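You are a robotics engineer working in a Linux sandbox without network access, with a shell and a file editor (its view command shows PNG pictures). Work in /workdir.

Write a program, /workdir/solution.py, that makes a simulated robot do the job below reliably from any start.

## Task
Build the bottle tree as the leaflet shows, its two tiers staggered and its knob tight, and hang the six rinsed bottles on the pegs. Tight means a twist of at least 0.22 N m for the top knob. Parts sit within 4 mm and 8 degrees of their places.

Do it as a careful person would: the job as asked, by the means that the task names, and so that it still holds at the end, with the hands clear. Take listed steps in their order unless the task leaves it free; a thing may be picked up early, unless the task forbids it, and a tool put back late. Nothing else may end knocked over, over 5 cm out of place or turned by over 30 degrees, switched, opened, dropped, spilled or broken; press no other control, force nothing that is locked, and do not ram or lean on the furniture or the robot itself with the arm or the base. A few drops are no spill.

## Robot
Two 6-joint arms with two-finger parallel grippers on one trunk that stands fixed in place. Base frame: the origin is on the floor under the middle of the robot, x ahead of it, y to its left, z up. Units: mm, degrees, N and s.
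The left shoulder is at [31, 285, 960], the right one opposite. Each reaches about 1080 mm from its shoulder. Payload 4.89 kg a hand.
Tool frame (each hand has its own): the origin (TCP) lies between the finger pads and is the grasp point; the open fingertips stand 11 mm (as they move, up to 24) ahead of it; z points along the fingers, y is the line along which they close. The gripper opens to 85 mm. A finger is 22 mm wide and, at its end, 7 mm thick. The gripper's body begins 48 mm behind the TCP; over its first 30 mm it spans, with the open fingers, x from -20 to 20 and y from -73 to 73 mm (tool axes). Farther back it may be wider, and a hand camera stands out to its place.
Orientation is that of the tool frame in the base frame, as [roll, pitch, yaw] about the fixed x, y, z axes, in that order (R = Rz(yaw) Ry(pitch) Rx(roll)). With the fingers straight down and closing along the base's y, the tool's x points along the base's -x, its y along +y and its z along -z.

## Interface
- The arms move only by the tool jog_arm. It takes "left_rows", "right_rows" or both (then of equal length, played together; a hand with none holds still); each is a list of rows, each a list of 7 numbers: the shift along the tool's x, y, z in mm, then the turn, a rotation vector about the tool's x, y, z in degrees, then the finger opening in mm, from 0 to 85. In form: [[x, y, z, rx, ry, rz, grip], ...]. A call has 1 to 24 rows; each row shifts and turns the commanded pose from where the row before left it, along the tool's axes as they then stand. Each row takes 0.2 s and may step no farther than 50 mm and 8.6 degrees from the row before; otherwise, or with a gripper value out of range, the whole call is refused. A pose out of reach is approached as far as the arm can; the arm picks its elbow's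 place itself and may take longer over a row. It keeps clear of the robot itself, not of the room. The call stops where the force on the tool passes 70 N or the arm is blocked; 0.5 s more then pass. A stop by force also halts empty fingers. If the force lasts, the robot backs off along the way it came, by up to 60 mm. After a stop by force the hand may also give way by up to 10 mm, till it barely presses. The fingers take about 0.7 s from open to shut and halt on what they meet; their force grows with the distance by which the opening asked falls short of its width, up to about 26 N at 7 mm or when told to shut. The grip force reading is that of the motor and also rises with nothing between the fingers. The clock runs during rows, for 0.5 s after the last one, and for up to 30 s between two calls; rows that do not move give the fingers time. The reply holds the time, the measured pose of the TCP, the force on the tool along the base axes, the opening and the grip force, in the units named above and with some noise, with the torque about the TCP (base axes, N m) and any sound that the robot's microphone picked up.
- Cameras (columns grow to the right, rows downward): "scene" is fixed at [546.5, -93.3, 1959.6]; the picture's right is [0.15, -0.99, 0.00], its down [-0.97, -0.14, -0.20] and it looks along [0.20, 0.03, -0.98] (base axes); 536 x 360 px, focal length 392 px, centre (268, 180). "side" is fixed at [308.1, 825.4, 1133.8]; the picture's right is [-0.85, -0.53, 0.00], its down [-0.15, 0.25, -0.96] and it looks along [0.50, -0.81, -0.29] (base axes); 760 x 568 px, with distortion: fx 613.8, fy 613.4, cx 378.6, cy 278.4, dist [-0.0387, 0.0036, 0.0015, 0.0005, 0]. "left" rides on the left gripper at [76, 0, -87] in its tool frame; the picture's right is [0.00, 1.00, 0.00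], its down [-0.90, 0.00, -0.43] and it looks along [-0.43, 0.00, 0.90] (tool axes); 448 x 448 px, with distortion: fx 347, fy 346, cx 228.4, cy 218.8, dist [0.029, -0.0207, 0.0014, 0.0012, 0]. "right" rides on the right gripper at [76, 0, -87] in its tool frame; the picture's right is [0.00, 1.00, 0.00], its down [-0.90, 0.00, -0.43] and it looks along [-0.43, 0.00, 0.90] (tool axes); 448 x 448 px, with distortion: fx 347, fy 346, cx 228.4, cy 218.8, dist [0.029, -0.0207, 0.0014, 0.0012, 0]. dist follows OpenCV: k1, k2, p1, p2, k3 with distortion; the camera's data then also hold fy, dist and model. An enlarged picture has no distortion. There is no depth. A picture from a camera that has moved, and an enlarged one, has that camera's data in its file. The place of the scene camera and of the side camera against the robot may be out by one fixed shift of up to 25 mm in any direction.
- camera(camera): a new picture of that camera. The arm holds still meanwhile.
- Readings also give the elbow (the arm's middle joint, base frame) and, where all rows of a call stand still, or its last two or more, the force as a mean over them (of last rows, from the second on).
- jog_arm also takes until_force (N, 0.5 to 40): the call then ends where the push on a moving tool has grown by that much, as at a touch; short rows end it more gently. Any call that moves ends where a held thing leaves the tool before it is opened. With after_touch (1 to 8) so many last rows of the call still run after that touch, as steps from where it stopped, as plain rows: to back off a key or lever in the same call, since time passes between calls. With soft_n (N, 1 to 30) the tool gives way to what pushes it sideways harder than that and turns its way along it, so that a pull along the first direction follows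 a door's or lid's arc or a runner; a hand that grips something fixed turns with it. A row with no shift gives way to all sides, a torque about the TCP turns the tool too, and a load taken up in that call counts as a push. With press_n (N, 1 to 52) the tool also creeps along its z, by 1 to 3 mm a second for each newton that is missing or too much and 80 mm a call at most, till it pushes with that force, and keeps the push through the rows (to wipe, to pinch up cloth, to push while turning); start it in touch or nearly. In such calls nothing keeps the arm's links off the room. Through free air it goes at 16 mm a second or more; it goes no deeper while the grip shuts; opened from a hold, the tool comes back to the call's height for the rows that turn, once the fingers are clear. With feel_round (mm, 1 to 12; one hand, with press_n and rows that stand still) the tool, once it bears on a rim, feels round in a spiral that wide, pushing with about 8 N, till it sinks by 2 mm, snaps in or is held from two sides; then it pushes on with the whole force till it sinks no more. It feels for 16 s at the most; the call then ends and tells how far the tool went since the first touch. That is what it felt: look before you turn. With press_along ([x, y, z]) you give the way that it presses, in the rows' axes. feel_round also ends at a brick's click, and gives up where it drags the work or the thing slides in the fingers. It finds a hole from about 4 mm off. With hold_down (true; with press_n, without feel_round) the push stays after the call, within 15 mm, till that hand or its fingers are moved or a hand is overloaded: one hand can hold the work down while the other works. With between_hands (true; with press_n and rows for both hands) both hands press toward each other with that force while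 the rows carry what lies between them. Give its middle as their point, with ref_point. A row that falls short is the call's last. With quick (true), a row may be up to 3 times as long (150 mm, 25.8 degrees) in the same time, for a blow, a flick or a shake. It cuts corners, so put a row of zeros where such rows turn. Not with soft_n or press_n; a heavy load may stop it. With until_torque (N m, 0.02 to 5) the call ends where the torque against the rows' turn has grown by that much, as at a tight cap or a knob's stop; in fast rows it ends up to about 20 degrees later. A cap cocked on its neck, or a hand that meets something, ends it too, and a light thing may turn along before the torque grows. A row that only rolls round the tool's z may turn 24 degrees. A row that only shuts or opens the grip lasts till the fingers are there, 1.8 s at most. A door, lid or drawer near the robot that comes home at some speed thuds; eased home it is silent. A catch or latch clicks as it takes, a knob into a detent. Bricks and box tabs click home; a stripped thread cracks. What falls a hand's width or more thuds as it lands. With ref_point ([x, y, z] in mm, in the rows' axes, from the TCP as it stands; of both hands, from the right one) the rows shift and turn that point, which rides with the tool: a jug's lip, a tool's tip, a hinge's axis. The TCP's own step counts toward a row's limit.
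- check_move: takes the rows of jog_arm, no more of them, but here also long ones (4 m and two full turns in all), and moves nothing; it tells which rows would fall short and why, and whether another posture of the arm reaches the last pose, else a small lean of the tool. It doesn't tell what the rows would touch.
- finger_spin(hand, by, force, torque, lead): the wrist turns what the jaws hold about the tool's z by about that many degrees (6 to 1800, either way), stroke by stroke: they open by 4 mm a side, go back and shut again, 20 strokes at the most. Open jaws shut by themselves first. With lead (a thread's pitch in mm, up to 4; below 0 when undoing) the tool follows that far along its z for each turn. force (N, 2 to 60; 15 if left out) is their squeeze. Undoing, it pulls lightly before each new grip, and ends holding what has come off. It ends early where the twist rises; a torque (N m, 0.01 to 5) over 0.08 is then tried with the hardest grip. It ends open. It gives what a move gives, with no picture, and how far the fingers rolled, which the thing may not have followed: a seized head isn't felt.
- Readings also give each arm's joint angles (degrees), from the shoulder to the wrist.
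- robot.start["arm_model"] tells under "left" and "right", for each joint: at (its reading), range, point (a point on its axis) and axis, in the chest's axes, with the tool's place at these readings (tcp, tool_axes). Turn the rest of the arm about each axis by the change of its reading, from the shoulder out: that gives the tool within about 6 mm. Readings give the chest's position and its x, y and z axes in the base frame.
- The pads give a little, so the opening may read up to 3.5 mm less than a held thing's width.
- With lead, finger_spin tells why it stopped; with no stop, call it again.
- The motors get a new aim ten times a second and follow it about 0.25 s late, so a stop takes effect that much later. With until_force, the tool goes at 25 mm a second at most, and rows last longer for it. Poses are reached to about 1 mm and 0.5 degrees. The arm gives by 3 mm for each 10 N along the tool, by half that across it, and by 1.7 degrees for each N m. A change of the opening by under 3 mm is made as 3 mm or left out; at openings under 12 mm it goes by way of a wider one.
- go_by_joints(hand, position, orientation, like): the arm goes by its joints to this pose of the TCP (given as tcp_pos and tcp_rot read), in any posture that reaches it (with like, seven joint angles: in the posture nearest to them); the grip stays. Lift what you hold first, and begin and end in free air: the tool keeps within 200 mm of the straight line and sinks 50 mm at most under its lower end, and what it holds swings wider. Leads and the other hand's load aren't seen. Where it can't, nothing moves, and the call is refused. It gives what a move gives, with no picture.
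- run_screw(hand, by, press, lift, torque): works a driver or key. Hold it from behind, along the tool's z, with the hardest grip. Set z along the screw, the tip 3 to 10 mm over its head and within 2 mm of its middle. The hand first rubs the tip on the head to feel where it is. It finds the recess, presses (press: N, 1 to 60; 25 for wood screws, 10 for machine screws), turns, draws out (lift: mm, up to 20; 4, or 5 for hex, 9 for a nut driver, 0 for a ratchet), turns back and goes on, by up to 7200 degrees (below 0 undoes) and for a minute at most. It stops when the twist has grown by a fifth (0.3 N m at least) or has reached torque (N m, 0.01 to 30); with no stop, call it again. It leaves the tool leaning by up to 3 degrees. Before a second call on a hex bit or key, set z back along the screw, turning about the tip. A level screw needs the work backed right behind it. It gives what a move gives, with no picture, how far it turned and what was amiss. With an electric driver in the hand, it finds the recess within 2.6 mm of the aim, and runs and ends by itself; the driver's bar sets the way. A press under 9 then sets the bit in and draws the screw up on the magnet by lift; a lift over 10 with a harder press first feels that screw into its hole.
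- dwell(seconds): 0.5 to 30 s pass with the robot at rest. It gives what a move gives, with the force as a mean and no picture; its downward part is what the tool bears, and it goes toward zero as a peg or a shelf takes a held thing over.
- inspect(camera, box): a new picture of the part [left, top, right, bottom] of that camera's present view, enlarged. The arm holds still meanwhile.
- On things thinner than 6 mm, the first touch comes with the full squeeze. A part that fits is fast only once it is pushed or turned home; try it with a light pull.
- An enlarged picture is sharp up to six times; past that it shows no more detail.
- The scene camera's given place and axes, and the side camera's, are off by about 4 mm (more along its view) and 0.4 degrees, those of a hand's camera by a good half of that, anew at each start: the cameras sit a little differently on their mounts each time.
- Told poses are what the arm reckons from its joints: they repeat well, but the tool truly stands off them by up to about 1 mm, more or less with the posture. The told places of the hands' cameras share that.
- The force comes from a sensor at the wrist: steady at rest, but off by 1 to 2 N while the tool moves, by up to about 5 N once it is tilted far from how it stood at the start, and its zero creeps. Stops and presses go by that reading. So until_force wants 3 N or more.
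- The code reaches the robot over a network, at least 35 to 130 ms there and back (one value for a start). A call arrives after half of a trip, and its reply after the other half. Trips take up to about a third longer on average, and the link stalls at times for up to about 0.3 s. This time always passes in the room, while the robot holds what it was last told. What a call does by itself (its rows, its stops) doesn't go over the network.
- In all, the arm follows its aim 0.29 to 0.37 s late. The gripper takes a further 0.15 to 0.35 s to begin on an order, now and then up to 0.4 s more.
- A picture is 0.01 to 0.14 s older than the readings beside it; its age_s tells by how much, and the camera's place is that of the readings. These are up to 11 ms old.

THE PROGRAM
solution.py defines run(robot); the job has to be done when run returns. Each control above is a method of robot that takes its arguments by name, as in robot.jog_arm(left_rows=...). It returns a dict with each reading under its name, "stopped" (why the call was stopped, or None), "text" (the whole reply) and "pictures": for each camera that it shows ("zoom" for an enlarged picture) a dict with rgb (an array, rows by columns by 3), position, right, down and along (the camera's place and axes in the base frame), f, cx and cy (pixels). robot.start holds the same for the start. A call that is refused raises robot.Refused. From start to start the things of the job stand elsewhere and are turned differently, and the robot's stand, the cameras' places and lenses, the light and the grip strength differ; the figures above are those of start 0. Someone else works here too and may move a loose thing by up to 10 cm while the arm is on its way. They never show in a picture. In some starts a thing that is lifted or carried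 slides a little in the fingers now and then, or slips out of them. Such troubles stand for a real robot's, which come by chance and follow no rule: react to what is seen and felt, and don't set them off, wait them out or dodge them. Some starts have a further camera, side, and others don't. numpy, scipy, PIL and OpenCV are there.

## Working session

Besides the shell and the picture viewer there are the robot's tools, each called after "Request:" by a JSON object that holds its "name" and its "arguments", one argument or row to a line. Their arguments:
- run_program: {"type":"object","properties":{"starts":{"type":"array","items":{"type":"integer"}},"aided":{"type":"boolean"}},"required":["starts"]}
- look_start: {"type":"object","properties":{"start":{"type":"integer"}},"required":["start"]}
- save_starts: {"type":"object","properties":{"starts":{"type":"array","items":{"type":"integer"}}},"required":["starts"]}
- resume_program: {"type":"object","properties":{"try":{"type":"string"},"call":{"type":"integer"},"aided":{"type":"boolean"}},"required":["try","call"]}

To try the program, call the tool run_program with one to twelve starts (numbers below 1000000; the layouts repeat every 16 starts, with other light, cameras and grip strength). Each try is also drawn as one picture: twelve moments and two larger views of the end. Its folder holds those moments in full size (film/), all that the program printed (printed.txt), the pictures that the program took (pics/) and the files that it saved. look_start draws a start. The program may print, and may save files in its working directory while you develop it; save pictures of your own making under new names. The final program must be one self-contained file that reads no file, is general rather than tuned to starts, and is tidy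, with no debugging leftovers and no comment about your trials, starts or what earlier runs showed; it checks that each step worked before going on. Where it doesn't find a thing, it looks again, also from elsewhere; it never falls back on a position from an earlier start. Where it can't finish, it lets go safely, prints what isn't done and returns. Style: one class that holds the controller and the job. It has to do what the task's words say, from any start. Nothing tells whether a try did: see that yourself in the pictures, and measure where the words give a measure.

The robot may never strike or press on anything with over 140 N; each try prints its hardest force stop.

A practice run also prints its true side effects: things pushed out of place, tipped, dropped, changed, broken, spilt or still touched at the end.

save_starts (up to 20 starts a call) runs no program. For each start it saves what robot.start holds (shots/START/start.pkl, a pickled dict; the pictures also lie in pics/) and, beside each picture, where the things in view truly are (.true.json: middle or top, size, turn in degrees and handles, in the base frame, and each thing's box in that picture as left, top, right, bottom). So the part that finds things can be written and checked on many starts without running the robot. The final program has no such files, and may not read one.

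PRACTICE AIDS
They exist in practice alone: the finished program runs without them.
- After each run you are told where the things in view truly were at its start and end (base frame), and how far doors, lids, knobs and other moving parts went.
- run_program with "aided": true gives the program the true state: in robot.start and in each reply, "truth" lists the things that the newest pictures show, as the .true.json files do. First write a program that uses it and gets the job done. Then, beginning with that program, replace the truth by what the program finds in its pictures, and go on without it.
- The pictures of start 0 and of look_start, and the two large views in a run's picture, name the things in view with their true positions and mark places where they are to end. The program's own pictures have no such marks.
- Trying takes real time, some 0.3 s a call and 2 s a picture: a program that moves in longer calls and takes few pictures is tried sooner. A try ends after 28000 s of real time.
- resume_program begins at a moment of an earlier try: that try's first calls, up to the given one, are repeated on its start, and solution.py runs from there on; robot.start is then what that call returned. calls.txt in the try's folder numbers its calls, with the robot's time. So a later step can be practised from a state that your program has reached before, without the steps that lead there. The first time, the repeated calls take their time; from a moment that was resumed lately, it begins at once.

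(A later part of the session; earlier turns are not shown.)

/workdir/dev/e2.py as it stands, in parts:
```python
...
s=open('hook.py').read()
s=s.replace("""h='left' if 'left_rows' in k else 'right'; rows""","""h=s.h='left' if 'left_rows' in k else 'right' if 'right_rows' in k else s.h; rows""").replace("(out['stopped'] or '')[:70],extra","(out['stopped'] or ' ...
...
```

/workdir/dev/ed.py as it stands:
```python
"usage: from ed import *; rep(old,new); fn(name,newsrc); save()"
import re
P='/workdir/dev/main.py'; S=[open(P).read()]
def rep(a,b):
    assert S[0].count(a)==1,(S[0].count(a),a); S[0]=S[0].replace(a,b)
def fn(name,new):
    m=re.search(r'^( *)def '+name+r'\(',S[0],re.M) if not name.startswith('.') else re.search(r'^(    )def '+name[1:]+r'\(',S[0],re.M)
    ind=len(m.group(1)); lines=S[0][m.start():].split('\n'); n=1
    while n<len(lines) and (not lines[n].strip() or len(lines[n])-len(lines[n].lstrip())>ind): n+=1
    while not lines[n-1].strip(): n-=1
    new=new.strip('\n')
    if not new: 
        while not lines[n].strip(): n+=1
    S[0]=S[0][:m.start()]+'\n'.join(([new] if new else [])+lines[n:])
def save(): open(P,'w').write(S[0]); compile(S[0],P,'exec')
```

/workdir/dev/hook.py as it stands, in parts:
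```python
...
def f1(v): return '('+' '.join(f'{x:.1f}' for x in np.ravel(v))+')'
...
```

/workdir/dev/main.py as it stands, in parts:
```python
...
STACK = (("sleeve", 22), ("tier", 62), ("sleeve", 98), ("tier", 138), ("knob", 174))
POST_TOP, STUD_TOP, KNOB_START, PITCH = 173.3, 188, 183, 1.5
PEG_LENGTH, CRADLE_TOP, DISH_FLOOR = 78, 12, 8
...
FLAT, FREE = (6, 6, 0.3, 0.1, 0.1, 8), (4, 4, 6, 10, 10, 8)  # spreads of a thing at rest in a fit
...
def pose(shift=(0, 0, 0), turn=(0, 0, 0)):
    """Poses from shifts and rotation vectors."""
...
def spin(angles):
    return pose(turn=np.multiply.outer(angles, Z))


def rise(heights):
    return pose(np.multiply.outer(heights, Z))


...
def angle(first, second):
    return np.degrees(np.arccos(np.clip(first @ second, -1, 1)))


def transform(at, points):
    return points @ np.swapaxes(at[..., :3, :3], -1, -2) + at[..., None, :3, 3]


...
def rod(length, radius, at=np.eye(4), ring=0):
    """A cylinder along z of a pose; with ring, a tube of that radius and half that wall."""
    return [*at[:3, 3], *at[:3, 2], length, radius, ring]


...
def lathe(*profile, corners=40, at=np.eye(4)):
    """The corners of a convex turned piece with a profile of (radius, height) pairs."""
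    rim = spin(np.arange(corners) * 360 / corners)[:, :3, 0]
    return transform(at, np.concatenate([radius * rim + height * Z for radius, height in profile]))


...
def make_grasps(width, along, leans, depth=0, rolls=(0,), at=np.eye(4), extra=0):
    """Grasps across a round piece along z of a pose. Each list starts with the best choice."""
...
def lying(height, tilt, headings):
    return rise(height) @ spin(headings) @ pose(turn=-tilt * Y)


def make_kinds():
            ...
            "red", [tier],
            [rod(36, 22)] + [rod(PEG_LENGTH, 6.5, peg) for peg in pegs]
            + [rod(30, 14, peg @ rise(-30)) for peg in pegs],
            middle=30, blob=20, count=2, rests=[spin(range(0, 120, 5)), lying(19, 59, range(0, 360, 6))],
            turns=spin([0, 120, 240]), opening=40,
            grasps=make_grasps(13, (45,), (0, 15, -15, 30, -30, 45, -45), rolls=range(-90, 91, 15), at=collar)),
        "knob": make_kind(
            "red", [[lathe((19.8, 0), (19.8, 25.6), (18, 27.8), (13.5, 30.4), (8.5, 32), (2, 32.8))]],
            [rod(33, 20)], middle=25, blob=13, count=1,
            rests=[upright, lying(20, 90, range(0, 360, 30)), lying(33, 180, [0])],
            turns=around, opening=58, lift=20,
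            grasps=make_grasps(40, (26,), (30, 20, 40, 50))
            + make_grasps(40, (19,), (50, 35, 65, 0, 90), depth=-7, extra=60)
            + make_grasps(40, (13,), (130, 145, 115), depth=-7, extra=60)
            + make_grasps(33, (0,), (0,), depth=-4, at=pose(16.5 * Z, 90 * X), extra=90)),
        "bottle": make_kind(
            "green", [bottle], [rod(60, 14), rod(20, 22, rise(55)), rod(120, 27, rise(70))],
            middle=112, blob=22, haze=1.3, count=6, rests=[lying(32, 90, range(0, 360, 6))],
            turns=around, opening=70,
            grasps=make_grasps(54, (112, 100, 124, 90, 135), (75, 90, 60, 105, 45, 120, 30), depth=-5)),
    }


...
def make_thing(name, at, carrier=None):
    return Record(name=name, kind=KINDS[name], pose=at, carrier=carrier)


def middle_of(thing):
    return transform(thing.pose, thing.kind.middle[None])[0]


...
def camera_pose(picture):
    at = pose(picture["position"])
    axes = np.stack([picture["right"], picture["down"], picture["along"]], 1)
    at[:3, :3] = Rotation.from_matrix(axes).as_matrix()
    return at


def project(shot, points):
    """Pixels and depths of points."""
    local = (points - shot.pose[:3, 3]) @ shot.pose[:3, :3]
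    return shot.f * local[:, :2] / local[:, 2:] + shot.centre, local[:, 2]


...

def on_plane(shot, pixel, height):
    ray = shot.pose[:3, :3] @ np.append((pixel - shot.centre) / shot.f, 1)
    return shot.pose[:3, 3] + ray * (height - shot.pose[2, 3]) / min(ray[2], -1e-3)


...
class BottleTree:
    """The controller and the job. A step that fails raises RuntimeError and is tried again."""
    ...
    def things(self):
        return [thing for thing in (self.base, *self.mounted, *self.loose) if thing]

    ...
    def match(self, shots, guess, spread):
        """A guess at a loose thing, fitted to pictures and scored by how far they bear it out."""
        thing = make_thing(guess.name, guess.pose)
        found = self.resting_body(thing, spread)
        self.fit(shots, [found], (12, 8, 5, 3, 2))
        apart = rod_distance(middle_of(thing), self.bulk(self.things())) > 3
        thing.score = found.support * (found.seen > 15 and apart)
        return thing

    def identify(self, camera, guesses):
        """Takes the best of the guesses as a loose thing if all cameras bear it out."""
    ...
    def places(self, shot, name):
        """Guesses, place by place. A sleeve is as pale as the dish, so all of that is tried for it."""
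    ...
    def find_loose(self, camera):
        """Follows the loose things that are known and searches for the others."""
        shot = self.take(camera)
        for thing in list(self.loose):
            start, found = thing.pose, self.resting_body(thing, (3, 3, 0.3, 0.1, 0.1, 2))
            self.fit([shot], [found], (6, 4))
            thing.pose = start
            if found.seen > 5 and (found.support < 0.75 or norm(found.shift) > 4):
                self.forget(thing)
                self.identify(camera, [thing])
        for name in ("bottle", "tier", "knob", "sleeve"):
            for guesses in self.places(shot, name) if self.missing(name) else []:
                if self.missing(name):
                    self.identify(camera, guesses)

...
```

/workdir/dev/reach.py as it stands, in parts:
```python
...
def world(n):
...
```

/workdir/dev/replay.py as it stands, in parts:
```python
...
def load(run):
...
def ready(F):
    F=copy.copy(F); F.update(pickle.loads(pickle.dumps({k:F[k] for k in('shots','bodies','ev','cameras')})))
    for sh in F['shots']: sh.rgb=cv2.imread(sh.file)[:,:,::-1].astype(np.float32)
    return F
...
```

View /tmp/a.png

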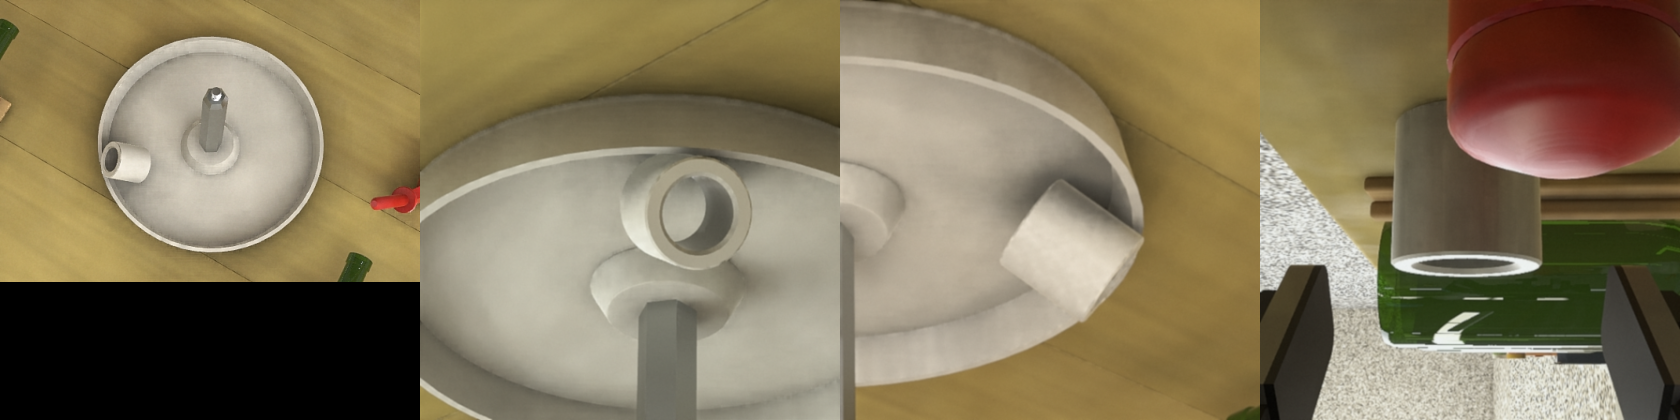

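```bash
cd /workdir/dev; export OMP_NUM_THREADS=1; cat > /tmp/e.py <<'E'
from ed import *
rep('''def on_plane(shot, pixel, height):''','''def right_way_up(shots, knob):
    """Whether a standing knob shows the dark hole on top just if it is taken to be upside down."""
    up = knob.pose[2, 2]
    top = transform(knob.pose @ rise(KNOB_HEIGHT * (up > 0)), lathe((2.5, 0), (11, 0), corners=8))
    shades = []
    for shot in shots:
        red = map_coordinates(shot.rgb[..., 0], project(shot, top)[0].T[::-1], order=1, mode="nearest")
        shades.append(np.median(red[:8]) / (np.median(red[8:]) + 1))
    return abs(up) < 0.8 or (np.median(shades) < 0.72) == (up < 0)


def on_plane(shot, pixel, height):''')
rep("POST_TOP, STUD_TOP, KNOB_START, PITCH = 173.3, 188, 183, 1.5","POST_TOP, STUD_TOP, KNOB_START, KNOB_HEIGHT, PITCH = 173.3, 188, 183, 33, 1.5")
rep("[rod(33, 20)], middle=25, blob=13, count=1,","[rod(KNOB_HEIGHT, 20)], middle=25, blob=13, count=1,")
rep("lying(33, 180, [0])","lying(KNOB_HEIGHT, 180, [0])")
rep("make_grasps(33, (0,), (0,), depth=-4, at=pose(16.5 * Z, 90 * X), extra=90)","make_grasps(KNOB_HEIGHT, (0,), (0,), depth=-4, at=pose(KNOB_HEIGHT / 2 * Z, 90 * X), extra=90)")
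rep('''        thing.score = found.support * (found.seen > 15 and apart)
''','''        thing.score = found.support * (found.seen > 15 and apart)
        if thing.name == "knob" and not right_way_up(shots, thing):
            thing.score *= 0.7
''')
save()
E
PYTHONPATH=. python3 /tmp/e.py
cat > t_find.py <<'E'
"offline: find_loose replayed on the pictures of a run. case=(run, fit no before, name)"
from reach import *
import time
def setup(run,fit,after=1):
    L=load(run); F=ready(L[fit-1]); s=world(0); ev=F['ev']; s.base=ev[0]; s.table=s.base.pose[2,3]
    on=lambda t: t.pose[2,3]>s.table+18 and norm(t.pose[:2,3]-s.base.pose[:2,3])<60 and (t.name=='bottle' or norm(t.pose[:2,3]-s.base.pose[:2,3])<6)
    s.mounted=[t for t in ev[1:] if on(t) and t is not F['bodies'][0].things[0]]; s.loose=[t for t in ev[1:] if not on(t)]; s.layout=[]
    cams={sh.name:sh for sh in F['shots']}; s.cameras={k:v.camera for k,v in cams.items()}
    pics=sorted(glob.glob(f'/workdir/runs/{run}/pics/*_zoom.json'),key=lambda f:int(f.split('/')[-1].split('_')[0]))
    k0=F['shots'][-1].pic+1; k1=L[fit]['shots'][0].pic if fit<len(L) else len(pics); pool=[]
    for p in pics[k0:k1]:
        j=json.load(open(p)); told=camera_pose(j)
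        for n,c in cams.items():
            if norm(told[:3,3]-c.told[:3,3])<3:
                pool.append(Record(name=n,camera=c.camera,rgb=(cv2.imread(p[:-4]+'png')[:,:,::-1]*c.camera.gain).astype(np.float32),f=j['f'],centre=np.array([j['cx'],j['cy']])-.5,told=told,pose=told@c.camera.error,arms=c.arms,spread=c.spread,file=p))
    pool+=F['shots']
    def take(name,target=None,radius=None):
        P=[sh for sh in pool if sh.name==name]
        if target is not None:
            def fits(sh):
                px,d=project(sh,target[None]); r=sh.f*(radius-25)/d[0]; return (px[0]-r>0).all() and (px[0]+r<sh.rgb.shape[1::-1]).all()
            Q=[sh for sh in P if fits(sh)]
            if Q: return copy.copy(max(Q,key=lambda sh:sh.f))
        return copy.copy(min(P,key=lambda sh:sh.f))
    s.take=take; return s,[t for tr in F['truth'] for t in tr or []]
def case(a):
    run,fit,name=a; s,T=setup(run,fit); n=len(s.loose); old=list(s.loose); t0=time.process_time(); s.find_loose('scene'); out=f'{a} cpu {time.process_time()-t0:.0f}: '
    for th in s.loose:
        if all(th is not o for o in old):
            P=[transform(th.pose@spin(a),np.array([{'sleeve':(0,0,20),'knob':(0,0,16.5),'tier':(23,0,49),'bottle':(0,0,95)}[th.name]],float))[0] for a in(0,120,240)]
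            e=min([(norm(p-t['centre']),f1(p-t['centre'])+f" truetilt {t['tilt']}") for p in P for t in T if t['name'].endswith(th.name)],default=(0,''))[1]
            out+=f'{th.name} score {th.score:.2f} tilt {angle(th.pose[:3,2],Z):.0f} err {e}; '
    return out
def cases(pat):
    out=[]
    for d in sorted(glob.glob(f'/workdir/runs/{pat}')):
        armed=False; names=set()
        for l in open(d+'/moves.txt'):
            w=l.split()
            if 'grip<release' in l: armed=True
            if armed and len(w)>6 and w[1]=='in_place' and float(w[6])<.4 and w[2] not in names: out.append((d.split('/')[-1],int(w[0][3:]),w[2])); armed=False; names.add(w[2])
    return out
if __name__=='__main__':
    C=[c for c in cases(sys.argv[1]) if c[2] in sys.argv[2]]
    with mp.Pool(2) as p:
        for r in p.imap(case,C): print(r)
E
time python3 t_find.py '01[67]*' sleeve,knob
```

```text
('016_start0', 13, 'sleeve') cpu 0: sleeve score 1.07 tilt 0 err (0.7 -0.3 0.6) truetilt 0; 
('016_start0', 38, 'knob') cpu 1: knob score 1.03 tilt 90 err (-0.7 -0.4 1.3) truetilt 90; 
('016_start2', 13, 'sleeve') cpu 3: 
('016_start3', 13, 'sleeve') cpu 0: sleeve score 1.08 tilt 0 err (-0.1 -1.7 -0.0) truetilt 0; sleeve score 1.10 tilt 0 err (0.4 -1.0 0.0) truetilt 0; 
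('016_start5', 24, 'sleeve') cpu 0: sleeve score 1.07 tilt 0 err ; sleeve score 1.11 tilt 0 err ; 
('016_start7', 13, 'sleeve') cpu 0: sleeve score 1.10 tilt 0 err (0.8 0.3 1.1) truetilt 0; 
('016_start7', 37, 'knob') cpu 0: knob score 0.95 tilt 0 err (0.2 1.3 2.4) truetilt 0; 
('016_start9', 13, 'sleeve') cpu 1: sleeve score 1.04 tilt 90 err (0.6 -0.1 0.4) truetilt 90; 
('016_start9', 37, 'knob') cpu 1: knob score 0.97 tilt 0 err (-0.6 0.1 1.1) truetilt 0; 
('017_start0', 13, 'sleeve') cpu 4: sleeve score 0.95 tilt 0 err (-0.2 -0.3 0.5) truetilt 180; 
('017_start0', 45, 'knob') cpu 0: knob score 0.82 tilt 0 err (1.0 0.4 1.0) truetilt 0; 
('017_start10', 24, 'sleeve') cpu 4: sleeve score 1.11 tilt 0 err (0.2 0.0 0.3) truetilt 0; 
('017_start11', 13, 'sleeve') cpu 4: sleeve score 0.80 tilt 90 err (-2.0 -0.1 2.4) truetilt 90; 
('017_start12', 13, 'sleeve') cpu 4: sleeve score 0.76 tilt 90 err (-0.5 -2.2 0.5) truetilt 90; 
('017_start12', 42, 'knob') cpu 0: knob score 1.11 tilt 0 err (1.7 -2.3 0.5) truetilt 180; 
('017_start14', 13, 'sleeve') cpu 4: 
('017_start2', 13, 'sleeve') cpu 0: sleeve score 1.06 tilt 0 err (0.0 -0.6 1.1) truetilt 0; 
('017_start3', 13, 'sleeve') cpu 0: sleeve score 1.04 tilt 0 err (-0.1 -2.0 0.1) truetilt 0; sleeve score 0.98 tilt 0 err (-0.3 -0.7 -0.0) truetilt 0; 
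('017_start5', 13, 'sleeve') cpu 0: sleeve score 1.10 tilt 0 err (0.8 -0.3 0.7) truetilt 0; sleeve score 1.09 tilt 0 err (0.3 -0.5 0.7) truetilt 0; 
('017_start5', 44, 'knob') cpu 0: knob score 1.13 tilt 0 err (-0.6 -0.6 1.2) truetilt 0; 
real	0m17.845s
user	0m31.965s
sys	0m0.366s
```

```bash
cd /workdir/dev; export OMP_NUM_THREADS=1; cat > /tmp/t.py <<'E'
from t_find import *
def dbg(shots,knob):
    up = knob.pose[2, 2]; out=[]
    top = transform(knob.pose @ rise(KNOB_HEIGHT * (up > 0)), lathe((2.5, 0), (11, 0), corners=8))
    for shot in shots:
        red = map_coordinates(shot.rgb[..., 0], project(shot, top)[0].T[::-1], order=1, mode="nearest"); out.append((red[:8].astype(int).tolist(),int(np.median(red[8:]))))
    if abs(up)>.8 and len(shots)>1: print(round(up,1),out)
    return True
main.right_way_up=dbg
for c in [('017_start12', 42, 'knob'),('017_start0', 45, 'knob'),('016_start7', 37, 'knob')]: print(case(c))
E
PYTHONPATH=. python3 /tmp/t.py
```

```text
Traceback (most recent call last):
  File "/tmp/t.py", line 1, in <module>
    from t_find import *
  File "/workdir/dev/t_find.py", line 2, in <module>
    from reach import *
  File "/workdir/dev/reach.py", line 2, in <module>
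    from replay import *
  File "/workdir/dev/replay.py", line 3, in <module>
    import main; from main import *
    ^^^^^^^^^^^
  File "/workdir/dev/main.py", line 11, in <module>
    import cv2
ModuleNotFoundError: No module named 'cv2'
```

```bash
cd /workdir/dev; export OMP_NUM_THREADS=1; PYTHONPATH=.:$PYTHONPATH python3 /tmp/t.py
```

```text
1.0 [([112, 106, 95, 92, 87, 91, 106, 108], 234), ([230, 232, 227, 221, 228, 231, 236, 236], 234), ([243, 246, 246, 246, 244, 246, 243, 245], 243)]
-1.0 [([88, 92, 97, 95, 102, 102, 93, 87], 234), ([92, 92, 89, 99, 107, 107, 101, 99], 232), ([113, 131, 131, 126, 119, 110, 104, 100], 245)]
1.0 [([112, 107, 95, 92, 88, 91, 106, 108], 234), ([230, 234, 230, 217, 231, 231, 233, 235], 231), ([244, 245, 246, 246, 245, 242, 242, 245], 240)]
-1.0 [([87, 92, 97, 95, 103, 101, 94, 86], 234), ([92, 92, 88, 98, 104, 106, 100, 98], 232), ([113, 131, 132, 125, 119, 110, 105, 100], 245)]
('017_start12', 42, 'knob') cpu 0: knob score 1.11 tilt 0 err (1.7 -2.3 0.5) truetilt 180; 
1.0 [([220, 219, 223, 228, 229, 227, 224, 221], 221), ([208, 205, 208, 211, 211, 211, 212, 208], 216), ([224, 221, 223, 227, 226, 227, 227, 225], 226)]
-1.0 [([233, 231, 228, 225, 222, 224, 228, 231], 224), ([211, 209, 207, 208, 207, 208, 211, 213], 217), ([236, 236, 232, 230, 235, 236, 234, 234], 228)]
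1.0 [([220, 219, 223, 229, 229, 227, 224, 221], 221), ([208, 206, 208, 211, 211, 212, 212, 208], 216), ([224, 222, 224, 228, 225, 227, 226, 225], 227)]
-1.0 [([233, 230, 227, 224, 222, 223, 228, 231], 224), ([212, 212, 209, 208, 208, 210, 210, 211], 210), ([233, 236, 232, 230, 235, 236, 233, 235], 228)]
('017_start0', 45, 'knob') cpu 0: knob score 0.82 tilt 0 err (1.0 0.4 1.0) truetilt 0; 
1.0 [([210, 210, 211, 214, 218, 216, 214, 212], 214), ([223, 219, 221, 223, 223, 231, 226, 222], 224), ([199, 201, 208, 212, 217, 214, 210, 203], 212)]
-1.0 [([227, 222, 218, 212, 212, 217, 222, 227], 223), ([227, 222, 223, 219, 222, 225, 224, 230], 211), ([237, 231, 229, 231, 234, 235, 239, 240], 225)]
1.0 [([212, 211, 211, 214, 218, 216, 214, 211], 214), ([224, 220, 222, 223, 224, 233, 227, 223], 222), ([200, 200, 208, 212, 218, 214, 211, 204], 212)]
-1.0 [([227, 222, 217, 213, 213, 218, 224, 227], 223), ([232, 237, 226, 221, 226, 233, 234, 237], 230), ([237, 233, 230, 233, 236, 237, 238, 241], 226)]
('016_start7', 37, 'knob') cpu 0: knob score 0.95 tilt 0 err (0.2 1.3 2.4) truetilt 0; 
```

```bash
cd /workdir/dev; export OMP_NUM_THREADS=1; export PYTHONPATH=.:$PYTHONPATH; cat > /tmp/e.py <<'E'
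from ed import *
fn('right_way_up','''
def hole_shows(shots, knob):
    """Whether the knob's underside is dark in its middle."""
    underside, shades = transform(knob.pose, lathe((2.5, 0), (11, 0), corners=8)), []
    for shot in shots:
        red = map_coordinates(shot.rgb[..., 0], project(shot, underside)[0].T[::-1], order=1, mode="nearest")
        shades.append(np.median(red[:8]) / (np.median(red[8:]) + 1))
    return np.median(shades) < 0.72
''')
rep('''        if thing.name == "knob" and not right_way_up(shots, thing):
            thing.score *= 0.7
''','''        if thing.name == "knob" and thing.pose[2, 2] < -0.8:
            # Upside down, the knob has nearly the same outline as upright.
            thing.score *= 1.25 if hole_shows(shots, thing) else 0.7
''')
save()
E
python3 /tmp/e.py; sed -i 's/ and w\[2\] not in names: out/: out/' t_find.py; python3 t_find.py '01[67]*' sleeve,knob,tier > /tmp/f0.txt; cat /tmp/f0.txt | cut -c1-170
```

```text
('016_start0', 13, 'sleeve') cpu 0: sleeve score 1.07 tilt 0 err (0.7 -0.3 0.6) truetilt 0; 
('016_start0', 20, 'tier') cpu 1: tier score 0.98 tilt 59 err (0.5 1.4 0.6) truetilt 59; 
('016_start0', 26, 'sleeve') cpu 0: sleeve score 1.07 tilt 0 err (0.4 0.4 0.9) truetilt 0; 
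('016_start0', 32, 'tier') cpu 0: tier score 1.13 tilt 0 err (0.8 0.6 0.6) truetilt 0; 
('016_start0', 38, 'knob') cpu 1: knob score 1.03 tilt 90 err (-0.7 -0.4 1.3) truetilt 90; 
('016_start2', 13, 'sleeve') cpu 3: 
('016_start2', 19, 'tier') cpu 1: tier score 1.04 tilt 59 err (0.8 1.0 0.9) truetilt 59; 
('016_start3', 13, 'sleeve') cpu 0: sleeve score 1.08 tilt 0 err (-0.1 -1.7 -0.0) truetilt 0; sleeve score 1.10 tilt 0 err (0.4 -1.0 0.0) truetilt 0; 
('016_start3', 19, 'tier') cpu 1: sleeve score 1.07 tilt 0 err (-0.1 -1.8 -0.3) truetilt 0; tier score 1.07 tilt 0 err (0.4 -1.2 -0.4) truetilt 0; 
('016_start3', 25, 'sleeve') cpu 4: sleeve score 0.96 tilt 0 err (-0.7 -1.1 -0.1) truetilt 180; 
('016_start5', 24, 'sleeve') cpu 0: sleeve score 1.07 tilt 0 err ; sleeve score 1.11 tilt 0 err ; 
('016_start5', 30, 'tier') cpu 1: sleeve score 1.09 tilt 0 err ; tier score 1.14 tilt 0 err ; 
('016_start5', 36, 'sleeve') cpu 3: 
('016_start7', 13, 'sleeve') cpu 0: sleeve score 1.10 tilt 0 err (0.8 0.3 1.1) truetilt 0; 
('016_start7', 19, 'tier') cpu 0: tier score 1.12 tilt 0 err (1.0 1.2 1.2) truetilt 0; 
('016_start7', 25, 'sleeve') cpu 0: sleeve score 1.11 tilt 0 err (0.4 1.4 1.1) truetilt 0; 
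('016_start7', 31, 'tier') cpu 1: tier score 1.02 tilt 59 err (-0.5 1.0 1.7) truetilt 59; 
('016_start7', 37, 'knob') cpu 0: knob score 0.95 tilt 0 err (0.2 1.3 2.4) truetilt 0; 
('016_start9', 13, 'sleeve') cpu 1: sleeve score 1.04 tilt 90 err (0.6 -0.1 0.4) truetilt 90; 
('016_start9', 19, 'tier') cpu 0: tier score 1.14 tilt 0 err (-0.4 0.2 0.2) truetilt 0; 
('016_start9', 25, 'sleeve') cpu 1: sleeve score 1.01 tilt 90 err (0.2 0.3 1.5) truetilt 90; 
('016_start9', 31, 'tier') cpu 0: tier score 1.11 tilt 0 err (-0.4 0.3 0.3) truetilt 0; 
('016_start9', 37, 'knob') cpu 1: knob score 0.97 tilt 0 err (-0.6 0.1 1.1) truetilt 0; 
('017_start0', 13, 'sleeve') cpu 4: sleeve score 0.95 tilt 0 err (-0.2 -0.3 0.5) truetilt 180; 
('017_start0', 19, 'tier') cpu 1: sleeve score 1.04 tilt 0 err (0.4 -0.0 0.3) truetilt 180; tier score 1.00 tilt 59 err (0.6 -0.2 0.7) truetilt 59; 
('017_start0', 26, 'sleeve') cpu 4: 
('017_start0', 36, 'tier') cpu 1: tier score 1.03 tilt 59 err (0.8 0.9 0.4) truetilt 59; 
('017_start0', 45, 'knob') cpu 0: knob score 0.82 tilt 0 err (1.0 0.4 1.0) truetilt 0; 
('017_start10', 24, 'sleeve') cpu 4: sleeve score 1.11 tilt 0 err (0.2 0.0 0.3) truetilt 0; 
('017_start10', 30, 'tier') cpu 5: tier score 1.09 tilt 0 err (-0.1 0.5 0.4) truetilt 0; 
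('017_start10', 36, 'sleeve') cpu 4: 
('017_start11', 13, 'sleeve') cpu 4: sleeve score 0.80 tilt 90 err (-2.0 -0.1 2.4) truetilt 90; 
('017_start11', 19, 'tier') cpu 1: tier score 0.97 tilt 52 err (1.3 0.4 0.8) truetilt 52; 
('017_start11', 25, 'sleeve') cpu 0: 
('017_start12', 13, 'sleeve') cpu 4: sleeve score 0.76 tilt 90 err (-0.5 -2.2 0.5) truetilt 90; 
('017_start12', 19, 'tier') cpu 1: sleeve score 0.79 tilt 90 err (-0.4 -2.0 0.4) truetilt 90; tier score 1.14 tilt 0 err (0.1 -1.1 0.4) truetilt 0; 
('017_start12', 26, 'sleeve') cpu 4: sleeve score 0.95 tilt 90 err (-0.7 -1.6 0.3) truetilt 90; 
('017_start12', 34, 'tier') cpu 1: tier score 1.14 tilt 0 err (-0.6 -0.8 0.2) truetilt 0; 
('017_start12', 42, 'knob') cpu 0: knob score 1.31 tilt 180 err (-0.2 -2.1 0.2) truetilt 180; 
('017_start12', 53, 'knob') cpu 0: 
('017_start12', 63, 'knob') cpu 0: 
('017_start12', 73, 'knob') cpu 0: 
('017_start12', 83, 'knob') cpu 0: 
('017_start14', 13, 'sleeve') cpu 4: 
('017_start14', 19, 'tier') cpu 5: tier score 1.14 tilt 0 err (0.6 0.8 0.2) truetilt 0; 
('017_start14', 25, 'sleeve') cpu 4: 
('017_start2', 13, 'sleeve') cpu 0: sleeve score 1.06 tilt 0 err (0.0 -0.6 1.1) truetilt 0; 
('017_start2', 19, 'tier') cpu 1: tier score 1.01 tilt 59 err (0.3 0.7 0.8) truetilt 59; 
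('017_start2', 26, 'sleeve') cpu 0: sleeve score 1.03 tilt 0 err (0.3 0.2 1.1) truetilt 0; 
('017_start2', 33, 'tier') cpu 1: tier score 1.00 tilt 59 err (0.4 0.7 1.3) truetilt 59; 
('017_start2', 39, 'tier') cpu 0: 
('017_start3', 13, 'sleeve') cpu 0: sleeve score 1.04 tilt 0 err (-0.1 -2.0 0.1) truetilt 0; sleeve score 0.98 tilt 0 err (-0.3 -0.7 -0.0) truetilt 0; 
('017_start3', 19, 'tier') cpu 2: tier score 1.04 tilt 59 err (0.8 -1.3 0.0) truetilt 59; 
('017_start3', 26, 'sleeve') cpu 0: sleeve score 0.95 tilt 0 err (-0.4 -1.5 -0.2) truetilt 0; 
('017_start3', 33, 'tier') cpu 1: tier score 0.83 tilt 42 err (0.4 -1.4 -0.3) truetilt 42; 
('017_start3', 39, 'tier') cpu 0: 
('017_start5', 13, 'sleeve') cpu 0: sleeve score 1.10 tilt 0 err (0.8 -0.3 0.7) truetilt 0; sleeve score 1.09 tilt 0 err (0.3 -0.5 0.7) truetilt 0; 
('017_start5', 19, 'tier') cpu 1: tier score 1.00 tilt 59 err (-0.1 0.5 0.5) truetilt 59; 
('017_start5', 26, 'sleeve') cpu 0: sleeve score 1.09 tilt 0 err (0.7 -0.8 0.5) truetilt 180; 
('017_start5', 33, 'tier') cpu 1: tier score 0.86 tilt 47 err (0.1 0.2 -0.5) truetilt 47; 
('017_start5', 44, 'knob') cpu 0: knob score 1.13 tilt 0 err (-0.6 -0.6 1.2) truetilt 0; 
```

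```bash
cd /workdir/dev; export OMP_NUM_THREADS=1; export PYTHONPATH=.:$PYTHONPATH; cp main.py /tmp/m1.py; sed -i "s/^    pool+=F\['shots'\]/    pool+=F['shots']+ready(L[fit-2])['shots']/" t_find.py; python3 t_find.py '01[67]*' sleeve > /tmp/f0.txt; cat > /tmp/e.py <<'E'
from ed import *
fn('.views','''
    def views(self, things):
        """A picture from each camera, enlarged to take in these things."""
        middles = np.array([middle_of(thing) for thing in things])
        centre = (middles.min(0) + middles.max(0)) / 2
        radius = norm(middles - centre, axis=1).max() + things[0].kind.size + 20
        shots = [self.take(camera, centre, radius) for camera in self.cameras]
        for shot in shots:
            shot.spread = np.repeat((1, 0.1), 3)
        return shots
''')
fn('.identify','''
    def identify(self, guesses):
        """Takes the best of the guesses as a loose thing if the cameras bear it out."""
        shots = self.views(guesses)
        flat = sorted((self.match(shots, guess, FLAT) for guess in guesses), key=lambda thing: -thing.score)
        flat = free = [thing for thing in flat[:12] if thing.score > 0.25]
        for _ in range(3):
            free = [self.match(shots, thing, FREE) for thing in free]
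        for thing in flat:
            usual = angle(thing.pose[:3, 2], Z) - angle(thing.kind.rests[0][0, :3, 2], Z)
            thing.score += 0.15 if abs(usual) < 5 else 0.08
        best = max(flat + free, key=lambda thing: thing.score, default=None)
        if best and best.score > 0.72:
            self.loose.append(best)
            if sum(thing.name == best.name for thing in self.layout) < best.kind.count:
                self.layout.append(make_thing(best.name, best.pose))
''')
rep("self.identify(camera, [thing])","self.identify([thing])")
rep("self.identify(camera, guesses)","self.identify(guesses)")
save()
E
python3 /tmp/e.py; python3 t_find.py '01[67]*' sleeve > /tmp/f1.txt; paste -d'\n' /tmp/f0.txt /tmp/f1.txt | cut -c1-170; python3 t_id.py | grep -v bottle
```

```text
('016_start0', 13, 'sleeve') cpu 0: sleeve score 1.07 tilt 0 err (0.7 -0.3 0.6) truetilt 0; 
('016_start0', 13, 'sleeve') cpu 1: sleeve score 1.08 tilt 0 err (0.7 -0.2 0.6) truetilt 0; 
('016_start0', 26, 'sleeve') cpu 0: sleeve score 1.07 tilt 0 err (0.4 0.4 0.9) truetilt 0; 
('016_start0', 26, 'sleeve') cpu 2: sleeve score 1.07 tilt 0 err (0.5 0.4 0.9) truetilt 0; 
('016_start2', 13, 'sleeve') cpu 4: 
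('016_start2', 13, 'sleeve') cpu 10: 
('016_start3', 13, 'sleeve') cpu 0: sleeve score 1.08 tilt 0 err (-0.1 -1.7 -0.0) truetilt 0; sleeve score 1.10 tilt 0 err (0.4 -1.0 0.0) truetilt 0; 
('016_start3', 13, 'sleeve') cpu 2: sleeve score 1.08 tilt 0 err (-0.1 -1.7 -0.0) truetilt 0; sleeve score 1.10 tilt 0 err (0.4 -1.0 0.1) truetilt 0; 
('016_start3', 25, 'sleeve') cpu 4: sleeve score 0.96 tilt 0 err (-0.7 -1.1 -0.1) truetilt 180; 
('016_start3', 25, 'sleeve') cpu 10: sleeve score 1.01 tilt 0 err (-1.5 -0.6 -0.1) truetilt 180; 
('016_start5', 24, 'sleeve') cpu 0: sleeve score 1.07 tilt 0 err ; sleeve score 1.11 tilt 0 err ; 
('016_start5', 24, 'sleeve') cpu 1: sleeve score 1.08 tilt 0 err ; sleeve score 1.10 tilt 0 err ; 
('016_start5', 36, 'sleeve') cpu 4: sleeve score 0.85 tilt 90 err (-0.3 -0.4 0.6) truetilt 90; 
('016_start5', 36, 'sleeve') cpu 10: sleeve score 0.83 tilt 90 err (-0.1 -0.6 0.6) truetilt 90; 
('016_start7', 13, 'sleeve') cpu 0: sleeve score 1.10 tilt 0 err (0.8 0.3 1.1) truetilt 0; 
('016_start7', 13, 'sleeve') cpu 1: sleeve score 1.10 tilt 0 err (0.8 0.3 1.1) truetilt 0; 
('016_start7', 25, 'sleeve') cpu 0: sleeve score 1.11 tilt 0 err (0.4 1.4 1.1) truetilt 0; 
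('016_start7', 25, 'sleeve') cpu 1: sleeve score 1.10 tilt 0 err (0.5 1.4 1.1) truetilt 0; 
('016_start9', 13, 'sleeve') cpu 1: sleeve score 1.04 tilt 90 err (0.6 -0.1 0.4) truetilt 90; 
('016_start9', 13, 'sleeve') cpu 1: sleeve score 1.04 tilt 90 err (0.6 -0.1 0.4) truetilt 90; 
('016_start9', 25, 'sleeve') cpu 1: sleeve score 1.01 tilt 90 err (0.2 0.3 1.5) truetilt 90; 
('016_start9', 25, 'sleeve') cpu 1: sleeve score 1.01 tilt 90 err (0.2 0.3 1.5) truetilt 90; 
('017_start0', 13, 'sleeve') cpu 4: sleeve score 0.95 tilt 0 err (-0.2 -0.3 0.5) truetilt 180; 
('017_start0', 13, 'sleeve') cpu 10: sleeve score 1.00 tilt 0 err (-0.0 -0.4 0.5) truetilt 180; 
('017_start0', 26, 'sleeve') cpu 4: 
('017_start0', 26, 'sleeve') cpu 11: sleeve score 0.82 tilt 1 err (0.6 0.4 -1.0) truetilt 180; 
('017_start10', 24, 'sleeve') cpu 4: sleeve score 1.11 tilt 0 err (0.2 0.0 0.3) truetilt 0; 
('017_start10', 24, 'sleeve') cpu 11: sleeve score 1.11 tilt 0 err (0.2 0.1 0.3) truetilt 0; 
('017_start10', 36, 'sleeve') cpu 4: 
('017_start10', 36, 'sleeve') cpu 10: 
('017_start11', 13, 'sleeve') cpu 4: sleeve score 0.80 tilt 90 err (-2.0 -0.1 2.4) truetilt 90; 
('017_start11', 13, 'sleeve') cpu 11: sleeve score 0.85 tilt 90 err (-1.5 -0.2 2.4) truetilt 90; 
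('017_start11', 25, 'sleeve') cpu 0: 
('017_start11', 25, 'sleeve') cpu 0: 
('017_start12', 13, 'sleeve') cpu 4: sleeve score 0.76 tilt 90 err (-0.5 -2.2 0.5) truetilt 90; 
('017_start12', 13, 'sleeve') cpu 11: 
('017_start12', 26, 'sleeve') cpu 4: sleeve score 0.95 tilt 90 err (-0.7 -1.6 0.3) truetilt 90; 
('017_start12', 26, 'sleeve') cpu 10: sleeve score 0.93 tilt 90 err (-0.9 -1.7 0.3) truetilt 90; 
('017_start14', 13, 'sleeve') cpu 4: 
('017_start14', 13, 'sleeve') cpu 11: 
('017_start14', 25, 'sleeve') cpu 4: 
('017_start14', 25, 'sleeve') cpu 11: sleeve score 0.86 tilt 127 err (-0.3 -0.5 -0.0) truetilt 53; 
('017_start2', 13, 'sleeve') cpu 0: sleeve score 1.06 tilt 0 err (0.0 -0.6 1.1) truetilt 0; 
('017_start2', 13, 'sleeve') cpu 1: sleeve score 1.05 tilt 0 err (0.1 -0.4 1.1) truetilt 0; 
('017_start2', 26, 'sleeve') cpu 0: sleeve score 1.03 tilt 0 err (0.3 0.2 1.1) truetilt 0; 
('017_start2', 26, 'sleeve') cpu 1: sleeve score 1.03 tilt 0 err (0.4 0.3 1.1) truetilt 0; 
('017_start3', 13, 'sleeve') cpu 0: sleeve score 1.04 tilt 0 err (-0.1 -2.0 0.1) truetilt 0; sleeve score 0.98 tilt 0 err (-0.3 -0.7 -0.0) truetilt 0; 
('017_start3', 13, 'sleeve') cpu 1: sleeve score 1.04 tilt 0 err (-0.1 -2.0 0.1) truetilt 0; sleeve score 0.97 tilt 0 err (-0.4 -0.7 -0.0) truetilt 0; 
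('017_start3', 26, 'sleeve') cpu 0: sleeve score 0.95 tilt 0 err (-0.4 -1.5 -0.2) truetilt 0; 
('017_start3', 26, 'sleeve') cpu 1: sleeve score 0.95 tilt 0 err (-0.4 -1.5 -0.2) truetilt 0; 
('017_start5', 13, 'sleeve') cpu 0: sleeve score 1.10 tilt 0 err (0.8 -0.3 0.7) truetilt 0; sleeve score 1.09 tilt 0 err (0.3 -0.5 0.7) truetilt 0; 
('017_start5', 13, 'sleeve') cpu 1: sleeve score 1.08 tilt 0 err (0.9 -0.3 0.7) truetilt 0; sleeve score 1.08 tilt 0 err (0.3 -0.4 0.7) truetilt 0; 
('017_start5', 26, 'sleeve') cpu 0: sleeve score 1.09 tilt 0 err (0.7 -0.8 0.5) truetilt 180; 
('017_start5', 26, 'sleeve') cpu 1: sleeve score 1.10 tilt 0 err (0.8 -0.9 0.5) truetilt 180; 
start 0 cpu 35
  sleeve tilt 90 z 768.0: err (0.1 0.4 0.8) tilt 90 score 0.95
  tier tilt 59 z 774.0: err (2.0 1.0 1.2) tilt 59 score 1.03
  sleeve tilt 90 z 768.0: err (0.3 0.4 0.9) tilt 90 score 0.83
  tier tilt 59 z 774.0: err (0.9 0.8 1.2) tilt 59 score 1.03
  knob tilt 180 z 764.0: err (0.3 0.1 1.4) tilt 180 score 1.26
  found 11
start 2 cpu 30
  sleeve tilt 90 z 65.0: MISSED
  tier tilt 60 z 774.0: err (-1.3 0.3 1.4) tilt 59 score 1.00
  sleeve tilt 90 z 768.0: err (-0.2 -0.4 1.0) tilt 90 score 0.76
  tier tilt 59 z 774.0: err (0.8 1.2 1.4) tilt 59 score 1.03
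  knob tilt 180 z 764.0: err (0.2 0.3 1.6) tilt 180 score 1.29
  found 11
start 3 cpu 21
  sleeve tilt 90 z 759.0: err (-0.7 -1.5 1.6) tilt 90 score 0.88
  tier tilt 45 z 790.0: MISSED
  sleeve tilt 90 z 768.0: err (-0.1 -1.4 0.6) tilt 90 score 0.83
  tier tilt 0 z 797.0: err (0.6 -0.2 0.6) tilt 0 score 1.07
  knob tilt 89 z 768.0: err (-6.4 -1.2 0.6) tilt 90 score 0.79
  found 10
start 5 cpu 13
  sleeve tilt 180 z 760.0: err (0.2 -0.5 0.8) tilt 0 score 1.03
  tier tilt 59 z 804.0: err (1.4 -0.2 0.7) tilt 59 score 1.06
  sleeve tilt 180 z 768.0: MISSED
  tier tilt 52 z 806.0: err (-0.5 -0.3 0.0) tilt 52 score 0.94
  knob tilt 38 z 773.0: MISSED
  found 10
```

```bash
cd /workdir/dev; export OMP_NUM_THREADS=1; export PYTHONPATH=.:$PYTHONPATH; cat > t_var.py <<'E'
from t_find import *
import t_id
def variant(two_stage,rounds,spread,top=12):
    def identify(self,guesses):
        shots=self.views(guesses)
        if two_stage:
            guesses=sorted((self.match(shots[:1],g,FLAT) for g in guesses),key=lambda t:-t.score)[:two_stage]
        flat=sorted((self.match(shots,g,FLAT) for g in guesses),key=lambda t:-t.score)
        flat=free=[t for t in flat[:top] if t.score>.25]; allf=[]
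        for i in range(rounds):
            free=[self.match(shots,t,spread) for t in free]; allf+=free
        for t in flat:
            usual=angle(t.pose[:3,2],Z)-angle(t.kind.rests[0][0,:3,2],Z); t.score+=.15 if abs(usual)<5 else .08
        best=max(flat+allf,key=lambda t:t.score,default=None)
        if best: self.cands.append((best.name,best.score,middle_of(best),angle(best.pose[:3,2],Z)))
    return identify
def one(a):
    (run,fit,name),v=a; s,T=setup(run,fit); s.cands=[]; BottleTree.identify=variant(*v); shot=s.take('scene')
    for g in s.places(shot,name): s.identify(g)
    C=[t['centre'] for t in T if t['name'].endswith(name)]
    good=max([sc for n,sc,p,t in s.cands if min(norm(p-c) for c in C)<9 and norm(p[:2]-s.base.pose[:2,3])<125],default=0)
    bad=max([sc for n,sc,p,t in s.cands if min(norm(p-c) for c in C)>=9],default=0)
    return f'{good:.2f}/{bad:.2f}'
if __name__=='__main__':
    C=[('016_start2',13,'sleeve'),('016_start3',25,'sleeve'),('016_start5',36,'sleeve'),('017_start0',13,'sleeve'),('017_start0',26,'sleeve'),('017_start10',24,'sleeve'),('017_start10',36,'sleeve'),('017_start11',13,'sleeve'),('017_start12',13,'sleeve'),('017_start12',26,'sleeve'),('017_start14',13,'sleeve'),('017_start14',25,'sleeve')]
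    with mp.Pool(2) as p:
        for v in [(10,1,FREE),(40,2,FREE,20),(0,2,FREE,20),(40,1,(4,4,8,25,25,10),30)]:
            print(v,*p.map(one,[(c,v) for c in C]),flush=True)
E
time python3 t_var.py
```

```text
(10, 1, (4, 4, 6, 10, 10, 8)) 0.49/0.58 1.00/0.55 0.83/0.63 1.01/0.50 0.50/0.51 0.00/0.50 0.00/0.50 0.85/0.53 0.74/0.53 0.94/0.57 0.00/0.53 0.00/0.49
(40, 2, (4, 4, 6, 10, 10, 8), 20) 0.69/0.58 1.00/0.55 0.83/0.63 1.01/0.50 0.94/0.51 0.00/0.50 0.00/0.50 0.85/0.53 0.74/0.53 0.94/0.57 0.00/0.53 0.00/0.49
(0, 2, (4, 4, 6, 10, 10, 8), 20) 0.62/0.58 1.01/0.56 0.83/0.68 1.00/0.49 0.82/0.51 0.00/0.50 0.00/0.47 0.85/0.50 0.66/0.50 0.93/0.57 0.00/0.51 0.00/0.49
(40, 1, (4, 4, 8, 25, 25, 10), 30) 0.69/0.58 1.00/0.55 0.83/0.64 1.01/0.50 0.94/0.51 0.00/0.50 0.00/0.50 0.85/0.53 0.74/0.53 0.94/0.57 0.00/0.53 0.60/0.48
real	3m3.584s
user	5m55.348s
sys	0m0.904s
```

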